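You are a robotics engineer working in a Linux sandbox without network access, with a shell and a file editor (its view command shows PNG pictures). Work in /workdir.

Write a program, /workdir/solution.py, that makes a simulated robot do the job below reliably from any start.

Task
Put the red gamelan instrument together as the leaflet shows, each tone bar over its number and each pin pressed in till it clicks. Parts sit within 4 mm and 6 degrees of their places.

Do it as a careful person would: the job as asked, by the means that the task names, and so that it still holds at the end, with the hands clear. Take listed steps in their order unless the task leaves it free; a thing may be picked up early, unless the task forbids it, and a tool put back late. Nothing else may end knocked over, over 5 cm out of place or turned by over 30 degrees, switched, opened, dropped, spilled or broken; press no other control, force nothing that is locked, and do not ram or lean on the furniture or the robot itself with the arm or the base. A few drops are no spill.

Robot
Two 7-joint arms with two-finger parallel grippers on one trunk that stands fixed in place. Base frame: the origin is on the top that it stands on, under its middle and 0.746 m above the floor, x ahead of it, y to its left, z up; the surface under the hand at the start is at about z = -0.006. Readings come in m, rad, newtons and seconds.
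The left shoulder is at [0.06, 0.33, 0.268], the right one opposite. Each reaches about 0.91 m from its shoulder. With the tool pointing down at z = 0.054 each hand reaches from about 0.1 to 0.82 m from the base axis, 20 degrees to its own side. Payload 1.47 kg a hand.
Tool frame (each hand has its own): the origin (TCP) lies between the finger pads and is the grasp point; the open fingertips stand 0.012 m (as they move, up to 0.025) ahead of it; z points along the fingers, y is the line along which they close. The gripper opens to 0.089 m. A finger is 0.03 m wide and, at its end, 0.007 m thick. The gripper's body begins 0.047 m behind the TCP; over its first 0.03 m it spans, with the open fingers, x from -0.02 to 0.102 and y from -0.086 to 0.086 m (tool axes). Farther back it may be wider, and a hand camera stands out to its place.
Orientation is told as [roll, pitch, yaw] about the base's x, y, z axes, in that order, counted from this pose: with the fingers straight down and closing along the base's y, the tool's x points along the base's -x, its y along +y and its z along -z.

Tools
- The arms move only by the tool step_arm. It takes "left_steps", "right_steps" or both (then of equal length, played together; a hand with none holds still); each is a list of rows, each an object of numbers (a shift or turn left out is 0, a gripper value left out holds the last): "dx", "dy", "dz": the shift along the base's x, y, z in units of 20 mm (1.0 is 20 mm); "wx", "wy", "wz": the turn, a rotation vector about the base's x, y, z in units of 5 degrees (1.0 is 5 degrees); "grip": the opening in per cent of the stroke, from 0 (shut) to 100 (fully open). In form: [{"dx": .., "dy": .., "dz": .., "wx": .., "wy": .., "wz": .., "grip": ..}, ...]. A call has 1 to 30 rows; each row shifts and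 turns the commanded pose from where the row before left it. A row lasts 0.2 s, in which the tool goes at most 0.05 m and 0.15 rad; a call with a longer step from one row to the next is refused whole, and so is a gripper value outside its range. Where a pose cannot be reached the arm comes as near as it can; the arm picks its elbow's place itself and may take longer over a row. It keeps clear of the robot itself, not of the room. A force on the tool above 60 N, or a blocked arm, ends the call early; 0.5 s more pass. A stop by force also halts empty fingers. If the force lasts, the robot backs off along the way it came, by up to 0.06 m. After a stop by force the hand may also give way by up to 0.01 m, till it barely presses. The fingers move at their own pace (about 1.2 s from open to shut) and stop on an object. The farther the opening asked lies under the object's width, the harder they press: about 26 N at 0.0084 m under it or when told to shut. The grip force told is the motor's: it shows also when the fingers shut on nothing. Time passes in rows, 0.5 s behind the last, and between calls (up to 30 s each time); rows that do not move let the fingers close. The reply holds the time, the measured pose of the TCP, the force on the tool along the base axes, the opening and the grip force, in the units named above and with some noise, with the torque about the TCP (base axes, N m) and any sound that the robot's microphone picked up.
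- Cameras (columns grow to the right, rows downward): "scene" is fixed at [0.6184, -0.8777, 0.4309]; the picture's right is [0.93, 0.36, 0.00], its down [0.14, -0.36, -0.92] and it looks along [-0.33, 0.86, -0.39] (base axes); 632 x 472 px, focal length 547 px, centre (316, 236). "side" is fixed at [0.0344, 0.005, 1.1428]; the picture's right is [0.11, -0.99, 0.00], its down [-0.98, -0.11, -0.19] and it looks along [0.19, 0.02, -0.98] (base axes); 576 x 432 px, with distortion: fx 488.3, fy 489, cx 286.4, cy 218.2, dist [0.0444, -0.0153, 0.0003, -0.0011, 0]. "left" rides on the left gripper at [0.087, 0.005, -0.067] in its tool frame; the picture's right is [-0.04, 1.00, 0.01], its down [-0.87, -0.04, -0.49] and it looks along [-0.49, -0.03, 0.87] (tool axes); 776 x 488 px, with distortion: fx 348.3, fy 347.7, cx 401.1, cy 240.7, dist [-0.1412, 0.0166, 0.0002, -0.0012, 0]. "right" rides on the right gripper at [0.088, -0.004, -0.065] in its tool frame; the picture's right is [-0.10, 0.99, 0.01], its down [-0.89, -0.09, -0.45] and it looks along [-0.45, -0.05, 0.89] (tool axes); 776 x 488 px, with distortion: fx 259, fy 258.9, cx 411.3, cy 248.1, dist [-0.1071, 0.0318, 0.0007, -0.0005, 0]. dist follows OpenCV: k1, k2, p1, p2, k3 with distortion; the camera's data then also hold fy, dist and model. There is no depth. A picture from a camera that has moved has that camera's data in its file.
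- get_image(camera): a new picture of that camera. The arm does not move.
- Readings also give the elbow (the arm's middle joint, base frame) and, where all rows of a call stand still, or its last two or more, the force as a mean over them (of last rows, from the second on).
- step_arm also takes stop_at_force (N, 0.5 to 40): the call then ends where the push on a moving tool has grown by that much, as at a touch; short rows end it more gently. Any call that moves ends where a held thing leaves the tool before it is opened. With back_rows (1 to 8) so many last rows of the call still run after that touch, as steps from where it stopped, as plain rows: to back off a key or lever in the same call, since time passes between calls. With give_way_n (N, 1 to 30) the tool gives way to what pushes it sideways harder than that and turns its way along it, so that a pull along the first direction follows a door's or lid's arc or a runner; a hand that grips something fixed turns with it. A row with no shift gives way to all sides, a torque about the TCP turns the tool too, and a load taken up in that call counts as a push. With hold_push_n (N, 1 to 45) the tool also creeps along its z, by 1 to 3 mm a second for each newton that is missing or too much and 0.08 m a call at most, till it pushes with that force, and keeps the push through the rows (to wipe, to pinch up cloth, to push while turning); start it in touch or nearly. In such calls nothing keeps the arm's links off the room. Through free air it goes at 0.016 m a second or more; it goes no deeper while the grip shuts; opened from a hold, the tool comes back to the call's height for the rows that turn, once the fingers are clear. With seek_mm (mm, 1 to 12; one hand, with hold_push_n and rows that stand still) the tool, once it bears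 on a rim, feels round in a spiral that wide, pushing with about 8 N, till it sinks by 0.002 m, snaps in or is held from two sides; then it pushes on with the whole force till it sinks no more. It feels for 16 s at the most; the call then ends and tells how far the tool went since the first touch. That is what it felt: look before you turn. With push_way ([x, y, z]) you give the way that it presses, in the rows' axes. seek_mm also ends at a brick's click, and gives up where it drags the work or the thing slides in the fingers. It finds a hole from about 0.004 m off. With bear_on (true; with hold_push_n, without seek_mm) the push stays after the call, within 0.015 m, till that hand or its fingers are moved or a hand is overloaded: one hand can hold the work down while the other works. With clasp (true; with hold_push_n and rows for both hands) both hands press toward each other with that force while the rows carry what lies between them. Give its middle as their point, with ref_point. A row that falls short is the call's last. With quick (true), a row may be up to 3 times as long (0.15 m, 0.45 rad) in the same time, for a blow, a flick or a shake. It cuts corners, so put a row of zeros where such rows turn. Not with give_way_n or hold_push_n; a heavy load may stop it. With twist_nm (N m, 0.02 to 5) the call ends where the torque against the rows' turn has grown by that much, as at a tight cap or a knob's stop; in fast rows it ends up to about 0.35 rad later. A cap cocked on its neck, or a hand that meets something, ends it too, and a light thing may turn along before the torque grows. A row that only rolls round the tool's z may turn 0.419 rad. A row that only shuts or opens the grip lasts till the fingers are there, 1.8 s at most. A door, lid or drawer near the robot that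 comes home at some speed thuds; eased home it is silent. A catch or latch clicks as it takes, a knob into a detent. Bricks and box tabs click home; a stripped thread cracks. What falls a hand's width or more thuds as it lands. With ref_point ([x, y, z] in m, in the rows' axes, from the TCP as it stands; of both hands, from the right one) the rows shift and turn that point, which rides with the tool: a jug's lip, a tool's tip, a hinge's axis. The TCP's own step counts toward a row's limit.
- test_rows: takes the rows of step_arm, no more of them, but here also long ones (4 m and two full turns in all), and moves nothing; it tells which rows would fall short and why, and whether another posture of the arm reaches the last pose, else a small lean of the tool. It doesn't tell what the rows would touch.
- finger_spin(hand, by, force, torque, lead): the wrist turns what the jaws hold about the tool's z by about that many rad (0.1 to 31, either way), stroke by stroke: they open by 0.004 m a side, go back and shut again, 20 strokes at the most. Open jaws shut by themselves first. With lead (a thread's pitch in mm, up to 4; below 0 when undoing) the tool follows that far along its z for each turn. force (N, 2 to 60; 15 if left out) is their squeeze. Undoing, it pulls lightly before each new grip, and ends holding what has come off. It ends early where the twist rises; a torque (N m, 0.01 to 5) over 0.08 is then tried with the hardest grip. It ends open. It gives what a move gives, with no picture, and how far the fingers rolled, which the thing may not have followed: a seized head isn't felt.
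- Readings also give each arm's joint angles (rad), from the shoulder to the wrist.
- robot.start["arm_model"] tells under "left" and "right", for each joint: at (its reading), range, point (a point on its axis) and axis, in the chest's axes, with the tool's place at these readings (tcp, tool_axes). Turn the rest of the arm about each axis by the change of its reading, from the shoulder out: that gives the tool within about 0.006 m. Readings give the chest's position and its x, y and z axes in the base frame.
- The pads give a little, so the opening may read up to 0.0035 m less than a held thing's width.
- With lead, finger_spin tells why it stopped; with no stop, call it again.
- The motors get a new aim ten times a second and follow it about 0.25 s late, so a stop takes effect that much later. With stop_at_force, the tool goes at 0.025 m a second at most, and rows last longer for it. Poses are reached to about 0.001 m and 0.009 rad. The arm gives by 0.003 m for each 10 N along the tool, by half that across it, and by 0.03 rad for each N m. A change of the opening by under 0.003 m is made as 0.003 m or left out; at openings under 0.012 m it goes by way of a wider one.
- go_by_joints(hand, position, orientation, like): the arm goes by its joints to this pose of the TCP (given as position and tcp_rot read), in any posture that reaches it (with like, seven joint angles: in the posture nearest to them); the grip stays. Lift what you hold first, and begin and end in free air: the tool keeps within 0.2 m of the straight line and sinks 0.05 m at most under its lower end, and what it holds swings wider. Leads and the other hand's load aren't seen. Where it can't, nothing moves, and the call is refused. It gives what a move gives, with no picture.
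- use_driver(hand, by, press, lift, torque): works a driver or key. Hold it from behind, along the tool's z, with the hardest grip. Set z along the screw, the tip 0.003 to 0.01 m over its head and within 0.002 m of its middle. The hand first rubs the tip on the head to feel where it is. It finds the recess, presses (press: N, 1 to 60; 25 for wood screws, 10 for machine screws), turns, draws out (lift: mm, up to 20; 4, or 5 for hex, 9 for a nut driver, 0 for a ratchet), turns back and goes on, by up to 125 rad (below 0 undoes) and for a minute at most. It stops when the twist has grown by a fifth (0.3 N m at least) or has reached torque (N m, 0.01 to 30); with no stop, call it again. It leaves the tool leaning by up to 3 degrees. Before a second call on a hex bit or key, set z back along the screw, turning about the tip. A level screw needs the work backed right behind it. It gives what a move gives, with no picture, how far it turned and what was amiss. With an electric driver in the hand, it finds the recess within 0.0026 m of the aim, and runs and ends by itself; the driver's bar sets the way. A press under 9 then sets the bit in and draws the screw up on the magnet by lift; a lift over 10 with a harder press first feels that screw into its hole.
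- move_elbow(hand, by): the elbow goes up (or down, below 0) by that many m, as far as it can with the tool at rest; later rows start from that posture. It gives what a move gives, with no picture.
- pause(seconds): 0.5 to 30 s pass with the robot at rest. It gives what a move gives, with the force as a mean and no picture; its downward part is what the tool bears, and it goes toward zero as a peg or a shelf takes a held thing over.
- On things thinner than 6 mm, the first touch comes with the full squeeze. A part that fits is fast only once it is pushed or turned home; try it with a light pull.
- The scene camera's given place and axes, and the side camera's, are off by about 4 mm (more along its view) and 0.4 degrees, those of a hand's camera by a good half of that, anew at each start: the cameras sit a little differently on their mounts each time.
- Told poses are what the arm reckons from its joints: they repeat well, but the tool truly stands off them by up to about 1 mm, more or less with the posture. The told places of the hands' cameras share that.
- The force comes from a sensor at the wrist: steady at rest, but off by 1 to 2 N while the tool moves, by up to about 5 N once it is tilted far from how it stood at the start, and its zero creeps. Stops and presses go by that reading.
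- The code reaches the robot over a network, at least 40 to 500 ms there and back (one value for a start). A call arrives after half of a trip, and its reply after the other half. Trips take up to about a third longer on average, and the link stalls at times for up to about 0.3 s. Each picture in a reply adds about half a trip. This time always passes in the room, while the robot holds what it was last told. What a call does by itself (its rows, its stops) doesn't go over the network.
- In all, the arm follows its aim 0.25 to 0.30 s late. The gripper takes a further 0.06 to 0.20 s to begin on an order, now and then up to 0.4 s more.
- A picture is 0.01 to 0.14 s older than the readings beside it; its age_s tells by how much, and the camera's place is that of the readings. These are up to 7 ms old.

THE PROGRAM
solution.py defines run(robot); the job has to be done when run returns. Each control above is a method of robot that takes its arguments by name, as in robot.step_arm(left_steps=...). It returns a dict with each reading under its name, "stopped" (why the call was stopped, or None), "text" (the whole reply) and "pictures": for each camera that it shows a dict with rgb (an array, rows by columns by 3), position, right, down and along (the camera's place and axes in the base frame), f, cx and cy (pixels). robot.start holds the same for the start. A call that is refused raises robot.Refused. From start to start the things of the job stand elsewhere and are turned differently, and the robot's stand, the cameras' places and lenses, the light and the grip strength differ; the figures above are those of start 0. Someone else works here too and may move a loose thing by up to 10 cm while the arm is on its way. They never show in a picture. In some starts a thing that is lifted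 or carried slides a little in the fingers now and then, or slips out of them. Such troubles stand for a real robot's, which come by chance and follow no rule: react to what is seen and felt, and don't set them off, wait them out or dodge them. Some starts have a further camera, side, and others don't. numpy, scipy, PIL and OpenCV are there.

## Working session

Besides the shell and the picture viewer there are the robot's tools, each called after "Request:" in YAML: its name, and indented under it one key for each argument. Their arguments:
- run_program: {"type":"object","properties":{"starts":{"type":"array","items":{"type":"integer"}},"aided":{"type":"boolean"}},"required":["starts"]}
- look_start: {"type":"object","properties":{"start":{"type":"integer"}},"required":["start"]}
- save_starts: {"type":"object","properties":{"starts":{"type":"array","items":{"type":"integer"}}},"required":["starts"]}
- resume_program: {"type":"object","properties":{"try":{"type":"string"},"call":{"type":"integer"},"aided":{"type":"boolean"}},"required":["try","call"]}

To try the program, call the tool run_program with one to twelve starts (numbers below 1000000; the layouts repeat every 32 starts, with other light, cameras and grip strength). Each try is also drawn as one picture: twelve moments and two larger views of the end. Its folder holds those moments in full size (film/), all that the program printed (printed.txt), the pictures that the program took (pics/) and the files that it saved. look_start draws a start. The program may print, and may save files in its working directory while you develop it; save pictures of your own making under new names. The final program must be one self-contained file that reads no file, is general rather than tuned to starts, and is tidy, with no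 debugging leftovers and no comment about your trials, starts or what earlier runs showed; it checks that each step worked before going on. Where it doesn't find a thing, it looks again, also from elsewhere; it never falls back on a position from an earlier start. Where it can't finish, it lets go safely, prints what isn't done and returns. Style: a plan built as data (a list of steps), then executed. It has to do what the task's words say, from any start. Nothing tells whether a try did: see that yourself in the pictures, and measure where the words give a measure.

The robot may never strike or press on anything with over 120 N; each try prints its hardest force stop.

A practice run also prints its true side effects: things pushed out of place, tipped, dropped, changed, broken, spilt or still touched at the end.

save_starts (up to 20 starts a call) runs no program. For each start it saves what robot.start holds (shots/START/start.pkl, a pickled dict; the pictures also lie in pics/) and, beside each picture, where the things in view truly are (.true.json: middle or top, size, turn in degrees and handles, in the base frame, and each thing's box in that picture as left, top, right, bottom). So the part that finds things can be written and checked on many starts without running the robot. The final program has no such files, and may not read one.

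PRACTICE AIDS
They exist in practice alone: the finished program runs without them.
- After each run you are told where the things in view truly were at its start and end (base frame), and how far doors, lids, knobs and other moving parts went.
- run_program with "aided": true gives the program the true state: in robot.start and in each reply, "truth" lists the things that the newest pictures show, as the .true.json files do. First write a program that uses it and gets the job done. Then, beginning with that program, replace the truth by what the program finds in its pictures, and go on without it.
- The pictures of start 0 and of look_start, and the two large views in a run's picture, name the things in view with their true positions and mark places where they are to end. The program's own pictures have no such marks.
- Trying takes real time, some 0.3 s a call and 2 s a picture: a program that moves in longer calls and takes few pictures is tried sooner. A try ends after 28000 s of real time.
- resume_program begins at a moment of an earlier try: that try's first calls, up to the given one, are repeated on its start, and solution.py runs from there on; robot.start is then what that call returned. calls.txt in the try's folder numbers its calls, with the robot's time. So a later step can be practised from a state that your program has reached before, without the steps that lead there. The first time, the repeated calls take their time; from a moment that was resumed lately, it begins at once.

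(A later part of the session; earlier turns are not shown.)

```bash
cd /workdir && cat src/00_geometry.py src/10_arm.py src/60_body.py
```

```text
import itertools
from collections import namedtuple
from contextlib import suppress

import cv2
import numpy as np
from scipy import ndimage
from scipy.spatial import ConvexHull, KDTree
from scipy.spatial.transform import Rotation

MM, DEGREE, FAR = 0.001, np.pi / 180, 9.0
HANDS = ("left", "right")
OTHER = {"left": "right", "right": "left"}
EX, EY, EZ = np.eye(3)


class Setback(Exception):
    """A step did not work out; it may be tried again."""


class NoWay(Setback):
    """An arm cannot get to where it was to go."""


# --------------------------------------------------------------------------
# Geometry. Poses are 4 x 4 matrices; all helpers take stacks of them, too.
# --------------------------------------------------------------------------

def norm(v):
    return np.linalg.norm(v, axis=-1)


def unit(v):
    v = np.asarray(v, float)
    return v / np.maximum(norm(v), 1e-12)[..., None]


def pose(rot=np.eye(3), at=(0, 0, 0)):
    rot, at = np.asarray(rot), np.asarray(at)
    out = np.zeros(np.broadcast_shapes(rot.shape[:-2], at.shape[:-1]) + (4, 4))
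    out[..., :3, :3], out[..., :3, 3], out[..., 3, 3] = rot, at, 1
    return out


def inv(frames):
    return np.linalg.inv(frames)


def carry(frames, points):
    """Points given in the frames, told in the frames' parent."""
    return np.asarray(points) @ np.swapaxes(frames[..., :3, :3], -1, -2) + (
        frames[..., None, :3, 3] if np.ndim(points) > 1 else frames[..., :3, 3])


def shifted(frames, by):
    return pose(at=by) @ frames


def turn(axis, angle):
    """Rotation matrices about unit axes."""
    k = np.cross(np.eye(3), np.asarray(axis, float)[..., None, :])
    angle = np.asarray(angle, float)[..., None, None]
    return np.eye(3) + np.sin(angle) * k + (1 - np.cos(angle)) * k @ k


def axes(z, x):
    """Rotation matrices with the given z axis and an x axis as near as can be to x."""
    z = unit(z)
    y = unit(np.cross(z, x))
    return np.stack(np.broadcast_arrays(np.cross(y, z), y, z), -1)


def nudge(twist):
    """The pose that shifts by twist[:3] and turns by the rotation vector twist[3:6]."""
    return pose(turn(unit(twist[..., 3:6]), norm(twist[..., 3:6])), twist[..., :3])


def twist_between(start, goal):
    """The shift and the rotation vector, in the room's axes, that take one pose to another."""
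    return np.r_[goal[:3, 3] - start[:3, 3], Rotation.from_matrix(goal[:3, :3] @ start[:3, :3].T).as_rotvec()]


def heading(angle):
    return np.stack([np.cos(angle), np.sin(angle), np.zeros_like(angle)], -1)


def angle_between(a, b):
    trace = np.sum(a[..., :3, :3] * b[..., :3, :3], axis=(-1, -2))
    return np.arccos(np.clip((trace - 1) / 2, -1, 1))


def combos(*values):
    """All combinations of the values, as one array for each argument."""
    return [g.ravel() for g in np.meshgrid(*values, indexing="ij")]


def around(count):
    return np.arange(count) * 2 * np.pi / count


def box(xs, ys, zs):
    return np.stack(combos(xs, ys, zs), 1).astype(float)


class Solid:
    """A convex body, given by points."""

    def __init__(self, points):
        hull = ConvexHull(points)
        self.corners = np.asarray(points)[hull.vertices]
        planes = np.unique(hull.equations.round(6), axis=0)
        self.normals, self.offsets = planes[:, :3], planes[:, 3]

    def distance(self, points):
        """A lower bound of the distance; below 0 inside."""
        return (points @ self.normals.T + self.offsets).max(-1)

    def hit(self, eye, rays):
        """How far each ray goes before it meets the body."""
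        slope = rays @ self.normals.T
        cross = -(self.normals @ eye + self.offsets) / np.where(np.abs(slope) < 1e-9, 1e-9, slope)
        enter, leave = np.where(slope < 0, cross, 0).max(-1), np.where(slope >= 0, cross, FAR).min(-1)
        return np.where(np.maximum(enter, 0) < leave, enter, FAR)


# --------------------------------------------------------------------------
# The robot's body
# --------------------------------------------------------------------------

TOOL_DOWN = np.diag([-1.0, 1.0, -1.0])
STROKE = 0.089
FINGER_HALF = 0.0155
MAST = np.array([[0.01, 0, z, 0.052] for z in (0.015, 0.05)] + [[x, 0, 0.1, 0.032] for x in (-0.07, -0.025, 0.02, 0.055)]
                + [[0.002 - 0.28 * h, 0, 0.13 + h, 0.028] for h in np.arange(0, 0.9, 0.04)])


def tip_reach(opening):
    """How far the fingertips stand ahead of the TCP; the fingers swing on 55 mm links."""
    return np.sqrt(0.055 ** 2 - (opening / 2 - 0.009) ** 2) - 0.0299


def hand_boxes(opening, margin):
    """Convex pieces of the fingers and the palm, in the tool frame."""
    half, tip, wide = opening / 2, tip_reach(opening), (-FINGER_HALF - margin, FINGER_HALF + margin)
    root = box(wide, (half - margin, half + 0.013 + 2 * margin), [tip - 0.04])
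    finger = np.concatenate([root, box(wide, (half - margin, half + 0.008 + margin), [tip + margin])])
    link = np.concatenate([root, box(wide, (0, 0.06 + 0.6 * half + margin), (-0.042 - 0.3 * half, -0.075))])
    return [finger, link, finger * [1, -1, 1], link * [1, -1, 1], box((-0.027, 0.038), (-0.056, 0.056), (-0.044, -0.15))]


def hand_points(openings):
    """Points on the fingers, the palm and the camera for each opening, in the tool frame."""
    half, tip = openings[:, None] / 2, tip_reach(openings)[:, None]
    out, back = np.array([(0, 0), (3, 0), (6, 0), (6, 7), (12, 13), (12, 21), (12, 30), (13, 39)]).T * MM
    share = np.linspace(0.2, 1, 5)
    y = np.c_[half + out, (1 - share) * (half + 0.013) + share * (0.058 + 0.68 * half)]
    z = np.c_[tip - back, (1 - share) * (tip - 0.039) + share * (-0.041 - 0.45 * half)]
    sides = [np.stack([np.full_like(y, x), side * y, z], -1) for x in np.linspace(-1, 1, 5) * FINGER_HALF for side in (1, -1)]
    palm = np.concatenate([box((-0.025, 0.005, 0.035), np.linspace(-0.053, 0.053, 5), [-0.046]),
                           box((0.075, 0.114), (-0.022, 0.022), [-0.066]), box([-0.058], (-0.018, 0.018), [-0.084])])
    return np.concatenate(sides + [np.broadcast_to(palm, (len(y),) + palm.shape)], 1)


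def hand_balls(opening):
    """Balls (x, y, z, radius) that cover the hand, in the tool frame; the first six are the fingers'."""
    half = opening / 2
    pairs = [(0, half + 0.005, tip_reach(opening) - 0.012, 0.019), (0, half + 0.018, -0.022, 0.023),
             (0, 0.042 + 0.66 * half, -0.052, 0.02), (0.005, 0.025, -0.075, 0.037), (0, 0.015, -0.125, 0.042)]
    single = [(0, 0, -0.18, 0.05), (-0.042, 0, -0.103, 0.027), (0.094, 0, -0.083, 0.025), (0.06, 0, -0.11, 0.018)]
    return np.array([(x, side * y, z, r) for x, y, z, r in pairs for side in (1, -1)] + single)


def place_balls(frames, balls):
    centres = carry(frames, balls[:, :3])
    return np.concatenate([centres, np.broadcast_to(balls[:, 3:], centres.shape[:-1] + (1,))], -1)


def ball_gap(a, b):
    """The least gap between two sets of balls."""
    a, b = a[..., :, None, :], b[..., None, :, :]
    return (norm(a[..., :3] - b[..., :3]) - a[..., 3] - b[..., 3]).min((-1, -2))


class Arm:
    """Kinematics and bulk of one arm. Postures come in stacks of shape (n, 7)."""

    def __init__(self, name, start):
        model, chest = start["arm_model"][name], np.array(start["chest position"])
        self.at, self.range = np.array(model["at"]), np.array(model["range"])
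        self.points, self.axes = np.array(model["point"]) + chest, unit(model["axis"])
        tool_axes = np.array(model["tool_axes"])
        self.tool = pose(axes(tool_axes[2], tool_axes[0]), np.array(model["tcp"]) + chest)
        self.sense = np.sign(self.axes[0, 2])
        self.shoulder = self.points[0]
        self.column = np.array([[*self.shoulder[:2], z, 0.056] for z in np.arange(0, 0.29, 0.04)])
        self.berth = np.concatenate([self.column, [[*self.shoulder, 0.125]]])

    def chain(self, q):
        """The tool's pose, and each joint's point and axis."""
        link, points, joint_axes = np.tile(np.eye(4), (len(q), 1, 1)), [], []
        for point, axis, angle in zip(self.points, self.axes, (q - self.at).T):
            points.append(carry(link, point))
            joint_axes.append(link[:, :3, :3] @ axis)
            rot = turn(axis, angle)
            link = link @ pose(rot, point - rot @ point)
        return link @ self.tool, np.stack(points, 1), np.stack(joint_axes, 1)

    def solve(self, goals, seed=None):
        """Elbow-up postures for the tool poses, and which of them are good."""
        if seed is None:
            wrist = carry(goals, -0.25 * EZ) - self.shoulder
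            q = np.tile([0, -0.1, 0, 2.0, 0, 1.1, 0], (len(goals), 1)).astype(float)
            q[:, 0] = self.sense * np.arctan2(wrist[:, 1], wrist[:, 0])
        else:
            q = np.array(np.broadcast_to(seed, (len(goals), 7)))
        moving, todo = [0, 1, 3, 4, 5], np.arange(len(q))
        for _ in range(30):
            tool, points, joint_axes = self.chain(q[todo])
            tcp, z = tool[:, None, :3, 3], tool[:, None, :3, 2]
            error = np.concatenate([goals[todo, :3, 3] - tcp[:, 0], 0.3 * (goals[todo, :3, 2] - z[:, 0])], 1)
            jac = np.concatenate([np.cross(joint_axes, tcp - points), 0.3 * np.cross(joint_axes, z)], 2)[:, moving]
            step = np.linalg.solve(jac @ jac.transpose(0, 2, 1) + 1e-4 * np.eye(5), jac @ error[..., None])[..., 0]
            q[np.ix_(todo, moving)] += step / np.maximum(1, np.abs(step).max(1, keepdims=True) / 0.35)
            q[:, :6] = np.clip(q[:, :6], self.range[:6, 0] + 0.12, self.range[:6, 1] - 0.12)
            todo = todo[norm(error) > 2e-4]
            if not len(todo):
                break
        tool, _, joint_axes = self.chain(q)
        have, want = tool[:, :3, 0], goals[:, :3, 0]
        q[:, 6] += np.arctan2(np.sum(np.cross(have, want) * joint_axes[:, 6], 1), np.sum(have * want, 1))
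        if seed is None:
            q[:, 6] = (q[:, 6] + np.pi) % (2 * np.pi) - np.pi
        good = (np.abs(q[:, 6]) < self.range[6, 1] - 0.12) & (q[:, 3] > 0.75)
        good &= (np.abs(q[:, 5]) > 0.2) | (np.abs(q[:, 4]) < 0.2)
        good[todo] = False
        return q, good

    def link_balls(self, q):
        """Balls that cover the links; the first five are the upper arm's."""
        _, p, a = self.chain(q)
        upper, fore = p[:, 2] - p[:, 1], self.sense * a[:, 4]
        balls = [(p[:, 1] + 0.06 * a[:, 1], 0.06), (p[:, 1] + 0.2 * upper + 0.065 * a[:, 1], 0.055),
                 (p[:, 1] + 0.4 * upper + 0.03 * a[:, 1], 0.075), (p[:, 1] + 0.62 * upper, 0.055),
                 (p[:, 1] + 0.82 * upper - 0.015 * a[:, 3], 0.055), (p[:, 3], 0.06), (p[:, 3] - 0.06 * a[:, 3], 0.055),
                 (p[:, 4] - 0.26 * fore - 0.04 * a[:, 3], 0.065), (p[:, 4] - 0.18 * fore, 0.05),
                 (p[:, 4] - 0.1 * fore - 0.02 * a[:, 5], 0.06), (p[:, 4], 0.055), (p[:, 4] - 0.045 * a[:, 5], 0.05),
                 (p[:, 6] - 0.09 * self.sense * a[:, 6], 0.055)]
        return np.stack([np.c_[centre, np.full(len(q), radius)] for centre, radius in balls], 1)


# --------------------------------------------------------------------------
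# Moving and looking
# --------------------------------------------------------------------------

NOWHERE, EMPTY = np.array([[FAR, FAR, FAR, 0]]), 0.0015


class Body:
    """The robot's controls. Moves through free air are checked against the room and the robot."""

    def __init__(self, robot, room):
        self.robot, self.room, self.now, self.heard = robot, room, robot.start, ""
        self.arms = {hand: Arm(hand, robot.start) for hand in HANDS}
        self.loads, self.random = dict.fromkeys(HANDS), np.random.default_rng(0)
        self.mounts = {hand: inv(self.tool(hand)) @ self.look(hand).frame for hand in HANDS}

    def call(self, control, **arguments):
        widths = {hand: self.opening(hand) for hand, load in self.loads.items() if load}
        try:
            self.now = getattr(self.robot, control)(**arguments)
        except self.robot.Refused as refusal:
            raise NoWay(f"{control} was refused: {refusal}") from refusal
        self.heard += self.now.get("heard") or ""
        for hand, width in widths.items():
            if self.opening(hand) < max(0.7 * width, EMPTY):
                raise Setback(f"the {self.loads[hand].kind.name} slipped")

    def tool(self, hand):
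        rot = Rotation.from_euler("xyz", self.now[f"{hand}_tcp_rot"]).as_matrix()
        return pose(rot @ TOOL_DOWN, self.now[f"{hand}_position"])

    def joints(self, hand):
        return np.array(self.now[f"{hand}_joint angles"])

    def opening(self, hand):
        return np.clip(self.now[f"{hand}_gripper_width"], 0, STROKE)

    def force(self, hand):
        return np.array(self.now[f"{hand}_contact_force"])

    def bulk(self, hand, q=None):
        """Balls round the arm's links, the hand and its load."""
        q = self.joints(hand)[None] if q is None else q
        balls, load = hand_balls(self.opening(hand)), self.loads[hand]
        if load:
            balls = np.concatenate([balls, np.c_[load.corners, np.full(8, MM)]])
        return np.concatenate([self.arms[hand].link_balls(q), place_balls(self.arms[hand].chain(q)[0], balls)], 1)

    def gap(self, hand, q, low=False):
        """How clear the postures are of all but the other arm; low leaves out the fingers and the clutter."""
        balls = self.bulk(hand, q)
        upper_arm, front = balls[:, :5], balls[:, 12:]
        bulky = np.concatenate([balls[:, :13], balls[:, 19:27]], 1) if low else balls
        floating = balls[:, :13] if low else balls
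        own = np.minimum(ball_gap(front, self.arms[hand].column), ball_gap(front, upper_arm))
        return np.min([self.room.gap(bulky), (floating[..., 2] - floating[..., 3]).min(1) - self.room.ceiling,
                       ball_gap(balls, np.concatenate([MAST, self.arms[OTHER[hand]].berth])), own - 0.015], 0)

    def reach(self, hand, stages, low=False):
        """Postures for ways that pass through the stages' poses, and which ways are good."""
        q, good = self.arms[hand].solve(stages[0])
        good &= self.gap(hand, q) > 0.004
        postures = [q]
        for goals in stages[1:]:
            q = q.copy()
            if good.any():
                q[good], fine = self.arms[hand].solve(goals[good], q[good])
                good[good] = fine & (self.gap(hand, q[good], low) > 0.002) & (np.abs(q - postures[-1])[good].max(1) < 1.3)
            postures.append(q)
        return np.stack(postures, 1), good

    def effort(self, hand, postures):
        return np.abs(postures[:, 0] - self.joints(hand)).max(1) + 0.5 * np.abs(postures[:, :, 4]).max(1)

    def hover(self, tools, load=None):
        """The tool poses, raised till the hand and a load, given in the tool frame, are over the clutter."""
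        balls = place_balls(tools, hand_balls(STROKE))
        lowest = np.minimum((balls[..., 2] - balls[..., 3]).min(-1), tools[..., 2, 3] - 0.033)
        if load is not None:
            lowest = np.minimum(lowest, carry(tools, load)[..., 2].min(-1))
        return shifted(tools, np.maximum(self.room.ceiling + 0.016 - lowest, 0)[..., None] * EZ)

    def leg_is_free(self, hand, starts, ends, mind_other):
        """For each leg: whether the joints can go straight, as go_by_joints asks, no nearer to things than its ends."""
        q = np.linspace(starts, ends, 21, axis=1)
        flat = q.reshape(-1, 7)
        gaps = self.gap(hand, flat)
        if mind_other:
            gaps = np.minimum(gaps, ball_gap(self.bulk(hand, flat), self.bulk(OTHER[hand])) - 0.05)
        gaps, way = gaps.reshape(q.shape[:2]), self.arms[hand].chain(flat)[0][:, :3, 3].reshape(len(q), -1, 3)
        return ((gaps.min(1) > np.minimum(gaps[:, [0, -1]].min(1) - 0.002, 0.002))
                & (way[..., 2].min(1) > way[:, [0, -1], 2].min(1) - 0.04)
                & (norm(way - np.linspace(way[:, 0], way[:, -1], 21, axis=1)).max(1) < 0.17))

    def route(self, hand, goal, mind_other):
        """Postures that lead to the goal, by way of up to two others."""
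        start, arm = self.joints(hand), self.arms[hand]
        if self.leg_is_free(hand, start[None], goal[None], mind_other)[0]:
            return [goal]
        for spread, count in itertools.product((0.15, 0.3, 0.5, 0.8), (1, 2)):
            vias = np.linspace(start, goal, count + 2)[1:-1] if count == 1 else np.array([start, goal])
            vias = vias + spread * (self.random.normal(size=(30, count, 7)) * [1, 1, 0, 1, 0.7, 0.7, 1] - [0, 1, 0, 0, 0, 0, 0])
            vias = np.clip(vias, arm.range[:, 0] + 0.15, arm.range[:, 1] - 0.15)
            ways = np.concatenate([np.tile(start, (30, 1, 1)), vias, np.tile(goal, (30, 1, 1))], 1)
            flat = vias.reshape(-1, 7)
            clear = (self.gap(hand, flat) > 0.02) & (flat[:, 3] > 0.75) & (np.abs(flat[:, 5]) > 0.25)
            if mind_other:
                clear &= ball_gap(self.bulk(hand, flat), self.bulk(OTHER[hand])) > 0.07
            ways = ways[clear.reshape(30, count).all(1)]
            for leg in range(count + 1):
                if len(ways):
                    ways = ways[self.leg_is_free(hand, ways[:, leg], ways[:, leg + 1], mind_other)]
            if len(ways):
                return list(ways[np.abs(np.diff(ways, axis=1)).max(2).sum(1).argmin(), 1:])
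        raise NoWay(f"the {hand} arm finds no free way")

    def follow(self, hand, route):
        for q in route:
            tool = self.arms[hand].chain(q[None])[0][0]
            self.call("go_by_joints", hand=hand, position=tool[:3, 3].tolist(), like=q.tolist(),
                      orientation=Rotation.from_matrix(tool[:3, :3] @ TOOL_DOWN).as_euler("xyz").tolist())
            if self.now["stopped"]:
                raise Setback(f"the {hand} arm was stopped: {self.now['stopped']}")

    def park(self, hand, clear_of=NOWHERE, sight=NOWHERE):
        """Folds the arm away over its own foot, clear of these balls and, if it can, of the line of sight."""
        arm = self.arms[hand]
        radius, angle, z = combos((0.22, 0.3), np.arange(-30, 151, 15) * DEGREE, (0.36, 0.56))
        places = arm.shoulder * [1, 1, 0] + radius[:, None] * heading(angle * np.sign(arm.shoulder[1])) + z[:, None] * EZ
        q, _ = arm.solve(pose(TOOL_DOWN, places))
        q[:, 6] = np.clip(self.joints(hand)[6], -2, 2)
        gaps = np.minimum(ball_gap(self.bulk(hand, q), clear_of), ball_gap(self.bulk(hand, q), self.bulk(OTHER[hand])))
        costs = (np.abs(angle - 0.7) + 2 * radius - z - 20 * np.minimum(gaps, 0.1) + FAR * (self.gap(hand, q) < 0.02)
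                 + FAR * (gaps < 0.015) - 8 * np.minimum(ball_gap(self.bulk(hand, q)[:, 8:], sight), 0.05))
        if gaps[costs.argmin()] < 0.015:
            raise NoWay(f"the {hand} arm cannot get out of the way")
        self.rise(hand)
        self.follow(hand, self.route(hand, q[costs.argmin()], True))

    def travel(self, hand, postures, sight=NOWHERE):
        """Goes to the first posture, with the other arm out of the way of all of them and of the line of sight."""
        self.rise(hand)
        route = self.route(hand, postures[0], False)
        stops = np.array([self.joints(hand), *route, *postures[1:]])
        balls = self.bulk(hand, np.linspace(stops[:-1], stops[1:], 12).reshape(-1, 7)).reshape(-1, 4)
        other = self.bulk(OTHER[hand])[0]
        if ball_gap(other, balls) < 0.075 or ball_gap(other[8:], sight) < 0:
            self.park(OTHER[hand], balls, sight)
        self.follow(hand, route)

    def step(self, hand, twist, speed, **options):
        """Shifts and turns the tool's aim evenly; tells why it was stopped, if it was."""
        count = int(np.clip(np.ceil(max(norm(twist[:3]) / (0.2 * speed), norm(twist[3:]) / 0.11)), 1, 30))
        row = dict(zip(("dx", "dy", "dz", "wx", "wy", "wz"), (twist / np.repeat([0.02, 5 * DEGREE], 3) / count).tolist()))
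        self.call("step_arm", **{f"{hand}_steps": [row] * count}, **options)
        return self.now["stopped"]

    def glide(self, hand, goal, speed=0.15, **options):
        return self.step(hand, twist_between(self.tool(hand), goal), speed, **options)

    def move(self, hand, goal, speed=0.15, **options):
        """A glide that has to get through."""
        if self.glide(hand, goal, speed, **options):
            raise Setback(f"the {hand} hand was stopped: {self.now['stopped']}")

    def rise(self, hand):
        tool, load = self.tool(hand), self.loads[hand]
        goal = self.hover(tool, load and load.points)
        if goal[2, 3] > tool[2, 3] + 0.008:
            self.move(hand, goal)

    def grip(self, hand, opening):
        if abs(self.opening(hand) - opening) > 0.001:
            self.call("step_arm", **{f"{hand}_steps": [{"grip": float(np.clip(100 * opening / STROKE, 0, 100))}]})
        return self.opening(hand)

    def look(self, camera):
        """A new picture, with the robot, the trough and the leaflet marked as standing in its way."""
        solids, balls = list(self.room.screens), [MAST]
        for hand, arm in self.arms.items():
            solids += [Solid(carry(self.tool(hand), corners)) for corners in hand_boxes(self.opening(hand), 0.002)]
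            bulk = self.bulk(hand)[0]
            balls += [arm.column, bulk[:13]] + [bulk[19:27]] * (hand != camera)
        view = View(camera, self.robot.get_image(camera=camera)["pictures"][camera], solids, np.concatenate(balls))
        if camera in self.room.camera_fixes:
            view.correct(*self.room.camera_fixes[camera])
        return view

    def sweep(self, hands, target, offsets):
        """Pictures of the target from places near these offsets from it, by the hand that gets there best."""
        dx, dy, dz, roll = combos((0, -0.05, 0.05, -0.11, 0.11), (0, -0.06, 0.06, -0.13, 0.13), (0, 0.06), around(12))
        aside, options = np.c_[dx, dy, dz], []
        for hand in hands:
            eyes = target + np.array(offsets)[:, None] + aside
            tools = pose(axes(target - eyes, heading(roll)) @ turn(EX, -0.17), eyes) @ inv(self.mounts[hand])
            postures, good = self.reach(hand, tools)
            costs = (self.effort(hand, postures) + 40 * norm(aside) + self.random.random(len(good)) * 0.4
                     + 10 * max(norm((target - self.arms[hand].shoulder)[:2]), 0.45))
            options += [(costs[k], hand, postures[k], tools[:, k]) for k in top_few(np.flatnonzero(good), -costs[good], 2)]
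        for _, hand, postures, tools in sorted(options, key=lambda option: option[0]):
            with suppress(NoWay):
                self.travel(hand, postures, np.linspace([*target, 0.12], [*(target + np.mean(offsets, 0)), 0.07], 5))
                views = [self.look(hand)]
                for tool in tools[1:]:
                    self.move(hand, tool)
                    views.append(self.look(hand))
                return views
        raise NoWay("no camera gets a view of the place")
```

```bash
cd /workdir && cat src/20_view.py src/25_shape.py src/30_trough.py src/50_room.py
```

```text
# --------------------------------------------------------------------------
# Pictures, and fitting shapes to them
# --------------------------------------------------------------------------

RED, GREEN, BLUE = np.eye(3)


def pick(image, pixels):
    """The image's values at the pixels, interpolated."""
    flat = pixels.reshape(-1, 2).astype(np.float32)
    padded = np.resize(flat, (len(flat) // 512 + 1, 512, 2))
    values = cv2.remap(image, padded, None, cv2.INTER_LINEAR, borderMode=cv2.BORDER_REPLICATE)
    return values.reshape((-1,) + image.shape[2:])[:len(flat)].reshape(pixels.shape[:-1] + image.shape[2:])


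class View:
    """A picture with its camera, and how far it sees before a known solid or ball is in the way."""

    def __init__(self, camera, picture, solids, balls):
        self.camera = camera
        self.rgb = cv2.GaussianBlur(picture["rgb"].astype(np.float32), (0, 0), 0.6)
        self.log = np.log(self.rgb + 12)
        self.size = np.array(self.rgb.shape[1::-1])
        self.frame = pose(axes(picture["along"], picture["right"]), picture["position"])
        self.focal = np.array([picture["f"], picture.get("fy", picture["f"])])
        self.centre = np.array([picture["cx"], picture["cy"]])
        self.lens = picture.get("dist", np.zeros(5))
        r2 = np.arange(0, 6, 0.02)
        self.rim = r2[np.cumprod(1 + 3 * self.lens[0] * r2 + 5 * self.lens[1] * r2 ** 2 > 0.25) > 0][-1]
        self.fan = self.rays(np.stack(np.meshgrid(*(np.arange(1.5, n + 4, 4) for n in self.size)), -1))
        along = self.fan @ (balls[:, :3] - self.eye).T
        chord = along ** 2 - norm(balls[:, :3] - self.eye) ** 2 + balls[:, 3] ** 2
        self.depth = np.where((chord > 0) & (along > 0), along - np.sqrt(np.abs(chord)), FAR).min(-1)
        self.block(solids)

    def correct(self, fix, gains):
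        self.frame, self.fan = self.frame @ fix, self.fan @ (self.frame @ fix @ inv(self.frame))[:3, :3].T
        self.log = np.log(self.rgb * np.float32(gains) + 12)

    def block(self, solids):
        for solid in solids:
            self.depth = np.minimum(self.depth, solid.hit(self.eye, self.fan))

    @property
    def eye(self):
        return self.frame[:3, 3]

    def bend(self, xy):
        k1, k2, p1, p2, k3 = self.lens
        x, y = xy[..., 0], xy[..., 1]
        r2 = x * x + y * y
        gain = 1 + r2 * (k1 + r2 * (k2 + r2 * k3)) + 2 * (p1 * y + p2 * x)
        return np.stack([x * gain + p2 * r2, y * gain + p1 * r2], -1)

    def project(self, points):
        local = (points - self.eye) @ self.frame[:3, :3]
        xy = local[..., :2] / np.maximum(local[..., 2:], 1e-4)
        inside = (xy * xy).sum(-1, keepdims=True) < self.rim
        return np.where(inside, self.bend(xy * inside) * self.focal + self.centre, -1e3)

    def rays(self, pixels):
        xy = want = (np.asarray(pixels) - self.centre) / self.focal
        for _ in range(20):
            xy = np.clip(xy + want - self.bend(xy), -2.5, 2.5)
        return unit(xy @ self.frame[:3, :2].T + self.frame[:3, 2])

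    def at_height(self, pixels, z):
        rays = self.rays(pixels)
        return self.eye + rays * ((z - self.eye[2]) / np.minimum(rays[..., 2], -1e-3))[..., None]

    def sees(self, points, pixels=None):
        pixels = self.project(points) if pixels is None else pixels
        within = np.clip(pixels, 4, self.size - 5)
        cells = within.astype(int) // 4
        return (within == pixels).all(-1) & (norm(points - self.eye) < self.depth[cells[..., 1], cells[..., 0]] + 0.008)

    def colour(self, points):
        return pick(self.log, self.project(points))


def outline(corners, step, closed=True):
    """Short segments (n, 2, 3) along a polygon in the plane z = 0; its inside lies to their left."""
    corners = np.c_[np.asarray(corners, float), np.zeros(len(corners))]
    segments = []
    for a, b in zip(corners, np.roll(corners, -1, 0)[:len(corners) - (not closed)]):
        points = np.linspace(a, b, max(round(norm(b - a) / step), 1) + 1)
        segments.append(np.stack([points[:-1], points[1:]], 1))
    return np.concatenate(segments)


def rectangle(half_x, half_y, step):
    return outline([(-half_x, -half_y), (half_x, -half_y), (half_x, half_y), (-half_x, half_y)], step)


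def circle(radius, count):
    return outline(radius / np.cos(np.pi / count) * heading(around(count))[:, :2], 1.0)


def find_edges(view, segments, tints, reach):
    """For each segment: the nearest clear edge within reach (pixels), its normal and a weight.

    A segment's tint is the mix of colours that is higher inside.
    """
    ends = view.project(segments)
    normal = unit(ends[:, 1] - ends[:, 0])[:, ::-1] * [-1, 1]
    steps = np.arange(-reach - 1.5, reach + 1.6, 0.5)
    profile = np.sqrt(pick(view.rgb, ends.mean(1)[:, None] + steps[:, None] * normal[:, None]) + 20)
    change = profile[:, :-4] - profile[:, 4:]
    agrees = (unit(change / profile[:, 2:-2]) * unit(tints)[:, None]).sum(-1)
    strength = norm(change) * np.clip(0.15 + agrees, 0, 0.7)
    before, at, after = strength[:, :-2], strength[:, 1:-1], strength[:, 2:]
    peaks = at * (at >= before) * (at > after)
    best = np.arange(len(at)), np.argmax(peaks * np.exp(-0.7 * (steps[3:-3] / reach) ** 2), 1)
    offset = steps[3:-3][best[1]] + 0.25 * (after - before)[best] / np.maximum((2 * at - before - after)[best], 1e-6)
    weight = np.clip(peaks[best] - 0.2, 0, 1) * view.sees(segments.mean(1))
    return ends.mean(1) + (offset * (weight > 0))[:, None] * normal, normal, weight


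def fit_edges(views, model, tints, spread, reaches):
    """Fits model(params, view), which gives segments, to the pictures' edges.

    The params start at zero and are expected within spread. Returns them, and the share of the
    segments in sight that lie on an edge.
    """
    spread = np.asarray(spread, float)
    params = np.zeros(len(spread))
    for reach in reaches:
        misses, slopes, weights = [], [], []
        for view in views:
            edges, normal, weight = find_edges(view, model(params, view), tints, reach)
            trials = [params, *(params + np.diag(1e-3 * spread))]
            pixels = view.project(np.array([model(trial, view).mean(1) for trial in trials]))
            miss = ((edges - pixels) * normal).sum(-1)
            misses.append(miss[0])
            slopes.append((miss[0] - miss[1:]).T * 1e3)
            weights.append(weight * (np.abs(miss[0] - miss[1:]).max(0) < 0.5))
        miss, slope, weight = (np.concatenate(v) for v in (misses, slopes, weights))
        step = np.zeros(len(spread))
        for width in np.geomspace(reach, 0.2 * reach + 0.1, 6):
            weighted = slope.T * weight / (1 + ((miss - slope @ step) / width) ** 2) ** 2
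            step = np.linalg.solve(weighted @ slope + np.eye(len(step)), weighted @ miss - params / spread)
        params = params + step * spread
    in_sight = sum(view.sees(model(params, view).mean(1)).sum() for view in views)
    return params, np.sum((weight > 0.1) & (np.abs(miss - slope @ step) < 1)) / max(in_sight, 8)


class Paint:
    """A surface colour: the mix (tint) in which it stands out, and its bounds.

    The bounds are those of a third of the log brightness, log red/green and log green/blue.
    """
    MEASURES = np.array([[1 / 9, 1, 0], [1 / 9, -1, 1], [1 / 9, 0, -1]])

    def __init__(self, tint, low=(-FAR,) * 3, high=(FAR,) * 3):
        self.tint, self.low, self.high = np.array(tint), np.array(low), np.array(high)

    def suits(self, colours):
        measures = colours @ self.MEASURES
        return np.clip(1 - np.maximum(self.low - measures, measures - self.high).max(-1) / 0.15, 0, 1)


class Shape:
    """How a thing looks: outlines in its xy plane, drawn out along z or, if round, spun about y.

    Each piece is (segments, paint, depth, half, wall): how far the paint reaches inward, half the
    piece's thickness, and whether it is a wall rather than a mark on the two faces. Pieces of the
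    sunk paint may be hidden in a hole while the thing stands upright.
    """

    def __init__(self, pieces, scale=1.0, is_round=False, lenience=0.05, sunk=None):
        self.is_round, self.lenience = is_round, lenience
        self.sunk = np.array([piece[1] is sunk for piece in pieces])
        self.segments = scale * np.concatenate([piece[0] for piece in pieces])
        paints, depth, self.wall = (np.array([p[k] for p in pieces for _ in p[0]]) for k in (1, 2, 4))
        half = np.concatenate([np.broadcast_to(p[3], p[0].shape[:2]) for p in pieces])
        self.paint = Paint(*zip(*((p.tint, p.low, p.high) for p in paints)))
        self.depth, self.half = scale * depth, scale * half
        self.middles, self.lengths = self.segments.mean(1), norm(self.segments[:, 1] - self.segments[:, 0])
        self.normals = np.cross(self.segments[:, 1] - self.segments[:, 0], EZ)
        joined = norm(self.segments[:, 0] - np.roll(self.segments[:, 1], 1, 0)) < 1e-6
        self.joins = np.arange(len(joined))[:, None] - np.c_[joined, 0 * joined]
        self.centre = (self.middles.min(0) + self.middles.max(0)) / 2
        self.radius = norm(self.middles - self.centre).max()
        self.members = np.repeat(np.eye(len(pieces)), [len(piece[0]) for piece in pieces], 0)
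        self.members /= self.members.sum(0)

    def edges(self, frames, eye):
        """The segments that show from the eye."""
        if self.is_round:
            spun = axes(frames[..., :3, 1], eye - frames[..., :3, 3])[..., [1, 2, 0]]
            frames = pose(spun, frames[..., :3, 3])
        eye = (eye - frames[..., None, :3, 3]) @ frames[..., :3, :3]
        front = np.where(eye[..., 2] >= 0, 1, -1)
        wall_shows = self.wall & (((eye - self.middles) * self.normals).sum(-1) > 0)
        z = self.half * np.where(wall_shows, -front, front)[..., self.joins]
        local = self.segments + z[..., None] * EZ
        local = np.where(front[..., None, None] > 0, local, local[..., ::-1, :])
        return carry(frames, local.reshape(local.shape[:-3] + (-1, 3))).reshape(local.shape)

    def match(self, views, frames, width):
        """How well the pictures show the thing at each pose, up to 1; every piece has to show."""
        total, count = np.zeros(frames.shape[:-2] + (1,)), 0.15
        for view in views:
            segments = self.edges(frames, view.eye)
            ends = view.project(segments)
            middle, along = (ends[..., 0, :] + ends[..., 1, :]) / 2, ends[..., 1, :] - ends[..., 0, :]
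            zoom = view.focal[0] / norm(frames[..., None, None, :3, 3] - view.eye)
            outward = unit(along)[..., ::-1] * [-1, 1] * zoom
            inside = pick(view.log, middle - outward * np.minimum(width, self.depth)[:, None])
            contrast = ((inside - pick(view.log, middle + outward * width)) * self.paint.tint).sum(-1)
            shows = np.maximum(np.tanh(contrast), -0.2) * self.paint.suits(inside)
            seen = view.sees(segments[..., 0, :], middle) * norm(along) / (zoom[..., 0] * self.lengths)
            total, count = total + (shows * seen) @ self.members, count + seen @ self.members
        credit = 0.4 * self.sunk * (frames[..., 2, 1:2] > 0.8)
        return np.exp(np.log(np.maximum(total / count, credit) + self.lenience).mean(-1)) - self.lenience

    def climb(self, views, frames, widths, freedom=np.ones(6)):
        """Moves each pose to where it matches best, in random steps along the room's axes."""
        random = np.random.default_rng(0)
        for width in widths:
            twists = random.normal(size=(40, 6)) * freedom * np.repeat([0.6 * width, width / self.radius], 3)
            twists *= random.random((40, 6)) < np.linspace(0, 0.7, 40)[:, None] ** 0.5
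            pivots = pose(at=carry(frames, self.centre))[:, None]
            trials = pivots @ nudge(twists) @ inv(pivots) @ frames[:, None]
            scores = self.match(views, trials, width)
            frames = trials[np.arange(len(frames)), scores.argmax(1)]
        return frames, scores.max(1)

    def fit(self, views, frame, spread, reaches=(4, 3, 2, 2)):
        """The pose near frame that fits the pictures' edges, and the share of edges that it meets."""
        twist, share = fit_edges(views, lambda t, view: self.edges(frame @ nudge(t), view.eye), self.paint.tint, spread, reaches)
        return frame @ nudge(twist), share


def best_views(views, points, count):
    """The views that show the points most fully, nearly and steeply."""
    ways = [view.eye - points.mean(0) for view in views]
    merits = [view.sees(points).mean() ** 3 * unit(way)[2] ** 2 / norm(way) for view, way in zip(views, ways)]
    return [views[k] for k in np.argsort(merits)[::-1][:count] if merits[k] > 0.2 * max(merits)]


def top_few(frames, scores, count):
    return frames[np.argsort(-scores)[:count]]


# --------------------------------------------------------------------------
# The things' shapes at scale 1. The trough's frame lies in the middle of its
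# top: x runs from place 1 to place 7, y from the sockets to the posts.
# --------------------------------------------------------------------------

TROUGH_HALF, TROUGH_HEIGHT, ROPE_HEIGHT, MORTISE_X = (0.245, 0.075), 0.0555, 0.004, 0.222
BAR_X = (np.arange(7) - 3) * 0.058
BAR_HOLE_Y = np.linspace(0.054, 0.033, 7)


def trough_shape():
    pits = [rectangle(0.1997, 0.0138, 0.02)]
    pits += [rectangle(0.009, 0.0141, 0.005) + [x, 0, 0] for x in (-MORTISE_X, MORTISE_X)]
    pits += [rectangle(0.0027, 0.0027, 0.003) + [x, -y, 0] for x, y in zip(BAR_X, BAR_HOLE_Y)]
    rope = rectangle(0.196, 0.0031, 0.018) + [0, 0, 0.0037]
    ropes = [rope + side * (0.0335 - 0.0604 * rope[..., :1]) * EY for side in (1, -1)]
    return Shape([(rectangle(*TROUGH_HALF, 0.015), Paint(2 * RED), 0.02, 0, False),
                  (np.concatenate(pits), Paint(-2 * RED), 0.003, 0, False),
                  (np.concatenate(ropes), Paint(2 * GREEN), 0.003, 0, False)])


TROUGH = trough_shape()
TROUGH_TOP = Shape([(rectangle(*TROUGH_HALF, 0.04), Paint(RED - GREEN), 0.015, 0, False),
                    (rectangle(*TROUGH_HALF, 0.04), Paint(RED), 0.015, 0, False)])
LEAFLET = Shape([(rectangle(0.21, 0.151, 0.03) + 0.151 * EY, Paint(RED + 0.5 * BLUE), 0.008, 0, False)])
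LEAFLET_SLOPE = 60 * DEGREE
PAPER = np.array([0.043, 0.017, -0.06])
TABLE_HALF = (0.425, 0.65)
TABLE = Shape([(rectangle(*TABLE_HALF, 0.04), Paint((-3, 1.5, 1.5)), 0.03, 0, False)])


def trough_boxes():
    """The trough's body, its front shelf, the two cradles and the posts."""
    return ([box((-0.245, 0.245), (-0.075, 0.075), (-0.07, 0)), box((-0.085, 0.085), (-0.127, 0), (-0.07, -0.042))]
            + [box((x - 0.005, x + 0.005), (-0.121, -0.095), (-0.07, -0.014)) for x in (-0.035, 0.035)]
            + [box((-0.003, 0.003), (-0.003, 0.003), (0, 0.023)) + [x, y, 0] for x, y in zip(BAR_X, BAR_HOLE_Y)])


# --------------------------------------------------------------------------
# The room
# --------------------------------------------------------------------------

LEVEL = np.array([1, 1, 0, 0, 0, 1])
WIDE = (30, 20, 14, 10, 6, 3)


def level_poses(xs, ys, z, degrees):
    x, y, yaw = combos(xs, ys, degrees)
    return pose(turn(EZ, yaw * DEGREE), np.c_[x, y, np.full_like(x, z)])


def locate(shape, views, frames, width):
    """The best of these poses of a large thing, slid on the level to where it matches."""
    frames = top_few(frames, shape.match(views[:3], frames, width), 5)
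    frames, scores = shape.climb(views, frames, np.geomspace(width, 0.006, 12), LEVEL)
    if scores.max() < 0.25:
        raise Setback("the table, the trough or the leaflet is not in sight")
    return frames[scores.argmax()]


def trace(shape, views, frame, spread, reaches):
    """The frame, shifted, turned on the level and scaled to fit the edges; and their share."""
    def moved(params):
        return pose(turn(EZ, params[3]) @ frame[:3, :3] * (1 + params[4]), frame[:3, 3] + params[:3])

    params, share = fit_edges(views, lambda params, _: carry(moved(params), shape.segments), shape.paint.tint, spread, reaches)
    return moved(params), share


class Room:
    """What stands fixed. Till it is measured, narrow bounds keep the arms near the robot."""

    def __init__(self):
        self.trough, self.table, self.page, self.scale, self.table_z = None, None, None, 1.0, 0.0
        self.space = Solid(box((-0.7, 0.64), (-0.8, 0.52), (-1, 2)))
        self.leaflet = Solid(np.concatenate([box((0.46, 1), (-1, 1), [0]), box((0.62, 1), (-1, 1), [0.29])]))
        self.screens, self.fixtures = [], []
        self.camera_fixes = {}

    @property
    def ceiling(self):
        """Nothing on the table but the leaflet reaches this high."""
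        return self.table_z + 0.135 * self.scale

    def gap(self, balls):
        return (np.minimum(-self.space.distance(balls[..., :3]), self.leaflet.distance(balls[..., :3])) - balls[..., 3]).min(-1)

    def on_table(self, points, margin=0.0):
        return (np.abs(carry(inv(self.table), points)[..., :2]) < np.array(TABLE_HALF) - margin).all(-1)

    def find_trough(self, views):
        frames = level_poses(np.arange(0.2, 0.46, 0.025), np.arange(-0.33, 0.34, 0.03), 0.05, np.arange(-122, -57, 8))
        rough = locate(TROUGH_TOP, views, frames, 0.025)
        scales, x, z = combos(np.arange(0.88, 1.13, 0.02), np.arange(-0.028, 0.029, 0.004), (-0.007, 0, 0.007))
        frames = rough @ pose(at=np.c_[x, 0 * x, z])
        best = TROUGH.match(views, frames @ pose(scales[:, None, None] * np.eye(3)), 0.005).argmax()
        self.trough, self.scale = frames[best], scales[best]
        self.fit_trough(views)

    def fit_trough(self, views):
        """Fits the trough's place and size together with how each hand camera truly sits."""
        def model(params, view):
            fix = nudge(params[5:].reshape(2, 6)[HANDS.index(view.camera)])
            trough = self.trough @ pose(turn(EZ, params[3]) * (self.scale + params[4]), params[:3])
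            return carry(view.frame @ inv(view.frame @ fix) @ trough, TROUGH.segments)

        spread = np.r_[0.01, 0.01, 0.01, 0.03, 0.03, np.tile([0.002, 0.002, 0.003, 0.005, 0.005, 0.005], 2)]
        params, share = fit_edges([v for v in views if v.camera in HANDS], model, TROUGH.paint.tint, spread, (8, 6, 4, 3, 2, 2))
        if share < 0.6:
            raise Setback("the trough does not show clearly")
        self.trough, self.scale = self.trough @ pose(turn(EZ, params[3]), params[:3]), self.scale + params[4]
        self.table_z = self.trough[2, 3] - TROUGH_HEIGHT * self.scale
        return nudge(params[5:].reshape(2, 6))

    def calibrate(self, views):
        """Finds each hand camera's true seat and, from the leaflet's white, its colour cast."""
        paper = carry(self.page, box(np.linspace(-0.19, 0.19, 20), np.linspace(0.01, 0.21, 10), [0.003]))
        for hand, fix in zip(HANDS, self.fit_trough(views)):
            own = [view for view in views if view.camera == hand]
            whites = np.concatenate([view.colour(paper[view.sees(paper)]) for view in own] + [np.ones((1, 3))])
            self.camera_fixes[hand] = fix, np.exp(PAPER - np.median(whites - whites.mean(1, keepdims=True), 0))
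            for view in own:
                view.correct(*self.camera_fixes[hand])

    def find_furniture(self, views, arms):
        """The table, whose far edge and left end have walls near them, and the leaflet on its easel."""
        near = np.arange(-0.09, 0.1, 0.03)
        frames = level_poses(self.trough[0, 3] + near, self.trough[1, 3] + near, self.table_z, np.arange(-12, 13, 3))
        self.table, _ = trace(TABLE, views, locate(TABLE, views, frames, 0.04), (0.03, 0.03, 1e-5, 0.02, 1e-5), WIDE)
        self.space = Solid(carry(self.table, box((-1.1, TABLE_HALF[0] - 0.005), (-0.95, TABLE_HALF[1] + 0.08), (-1, 2))))
        feet = level_poses(np.arange(-0.2, 0.21, 0.02), np.arange(0.15, 0.36, 0.012), -0.05 * self.scale, np.arange(-16, 17, 4))
        frames = np.concatenate([self.trough @ feet @ pose(size * turn(EX, LEAFLET_SLOPE)) for size in (0.98, 1.06)])
        self.page, _ = trace(LEAFLET, views, locate(LEAFLET, views, frames, 0.025), (0.01, 0.01, 0.002, 0.02, 0.05), WIDE)
        face = carry(self.page, LEAFLET.segments[:, 0])
        back = face - 0.02 * unit(self.page[:3, 2] * [1, 1, 0])
        self.leaflet = Solid(np.concatenate([face, back, face - 0.02 * self.page[:3, 1], back * [1, 1, 0] - 0.02 * EZ]))
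        self.fixtures = [Solid(carry(self.trough, self.scale * corners)) for corners in trough_boxes()] + [self.leaflet]
        self.fixtures += [Solid(box((-0.078, 0.078), (-0.078, 0.078), (-0.03, 0.012)) + [*arm.shoulder[:2], 0]) for arm in arms]

    def place(self, frame):
        """A pose that is told in the trough's frame at scale 1, in the room."""
        return self.trough @ pose(frame[:3, :3], self.scale * frame[:3, 3])

    def drift(self, views):
        """The small move that takes the trough to where these views show it."""
        frame = self.trough @ pose(self.scale * np.eye(3))
        seen, share = trace(TROUGH, views, frame, (0.002, 0.002, 0.001, 0.005, 1e-5), (8, 5, 3, 2))
        if share < 0.4:
            raise Setback("the trough is not where it was")
        return seen @ inv(frame)


def clutter_heights(views, cells, table_z, levels):
    """How high wood or brass may stand on each cell: up to where some view looks past it."""
    points = cells[..., None, :] + (table_z + levels)[:, None] * EZ
    blocked = np.ones(points.shape[:-1], bool)
    for view in views:
        unsure = points[blocked]
        blocked[blocked] = ~view.sees(unsure) | (view.colour(unsure) @ (RED - (GREEN + BLUE) / 2) > 0.12)
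        blocked = np.logical_and.accumulate(blocked, -1)
    return np.append(-FAR, levels + 0.003)[blocked.sum(-1)]


class Clutter:
    """The wooden stands and blocks round a part, as a field of distances. A bar lies above its rack."""
    CELL, HALF, TOP = 0.0025, 0.12, 0.1

    def __init__(self, room, part, fresh_views, old_views):
        self.origin = np.append(part.centre[:2] - self.HALF, room.table_z)
        steps, levels = np.arange(0, 2 * self.HALF, self.CELL), np.arange(0.006, 0.062, 0.004)
        cells = box(steps + self.origin[0], steps + self.origin[1], [0]).reshape(len(steps), len(steps), 3)
        fresh, old = (clutter_heights(views, cells, room.table_z, levels) for views in (fresh_views, old_views))
        heights = np.minimum(fresh, np.maximum(old, 0.032))
        own = KDTree(part.points[:, :2]).query(cells[..., :2], distance_upper_bound=0.004)[0] < FAR
        trough = np.any([solid.distance(cells) < 0.003 for solid in room.fixtures[:2]], 0)
        heights[own | trough | isinstance(part.kind, Bar)] = -FAR
        full = heights[..., None] > np.arange(0, self.TOP, self.CELL)
        full[0, 0, 0] = True
        outside, inside = ndimage.distance_transform_edt(~full), ndimage.distance_transform_edt(full)
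        self.field = self.CELL * np.where(full, 0.5 - inside, outside - 0.5)

    def distance(self, points):
        return ndimage.map_coordinates(self.field, np.moveaxis((points - self.origin) / self.CELL, -1, 0), order=1, cval=FAR)
```

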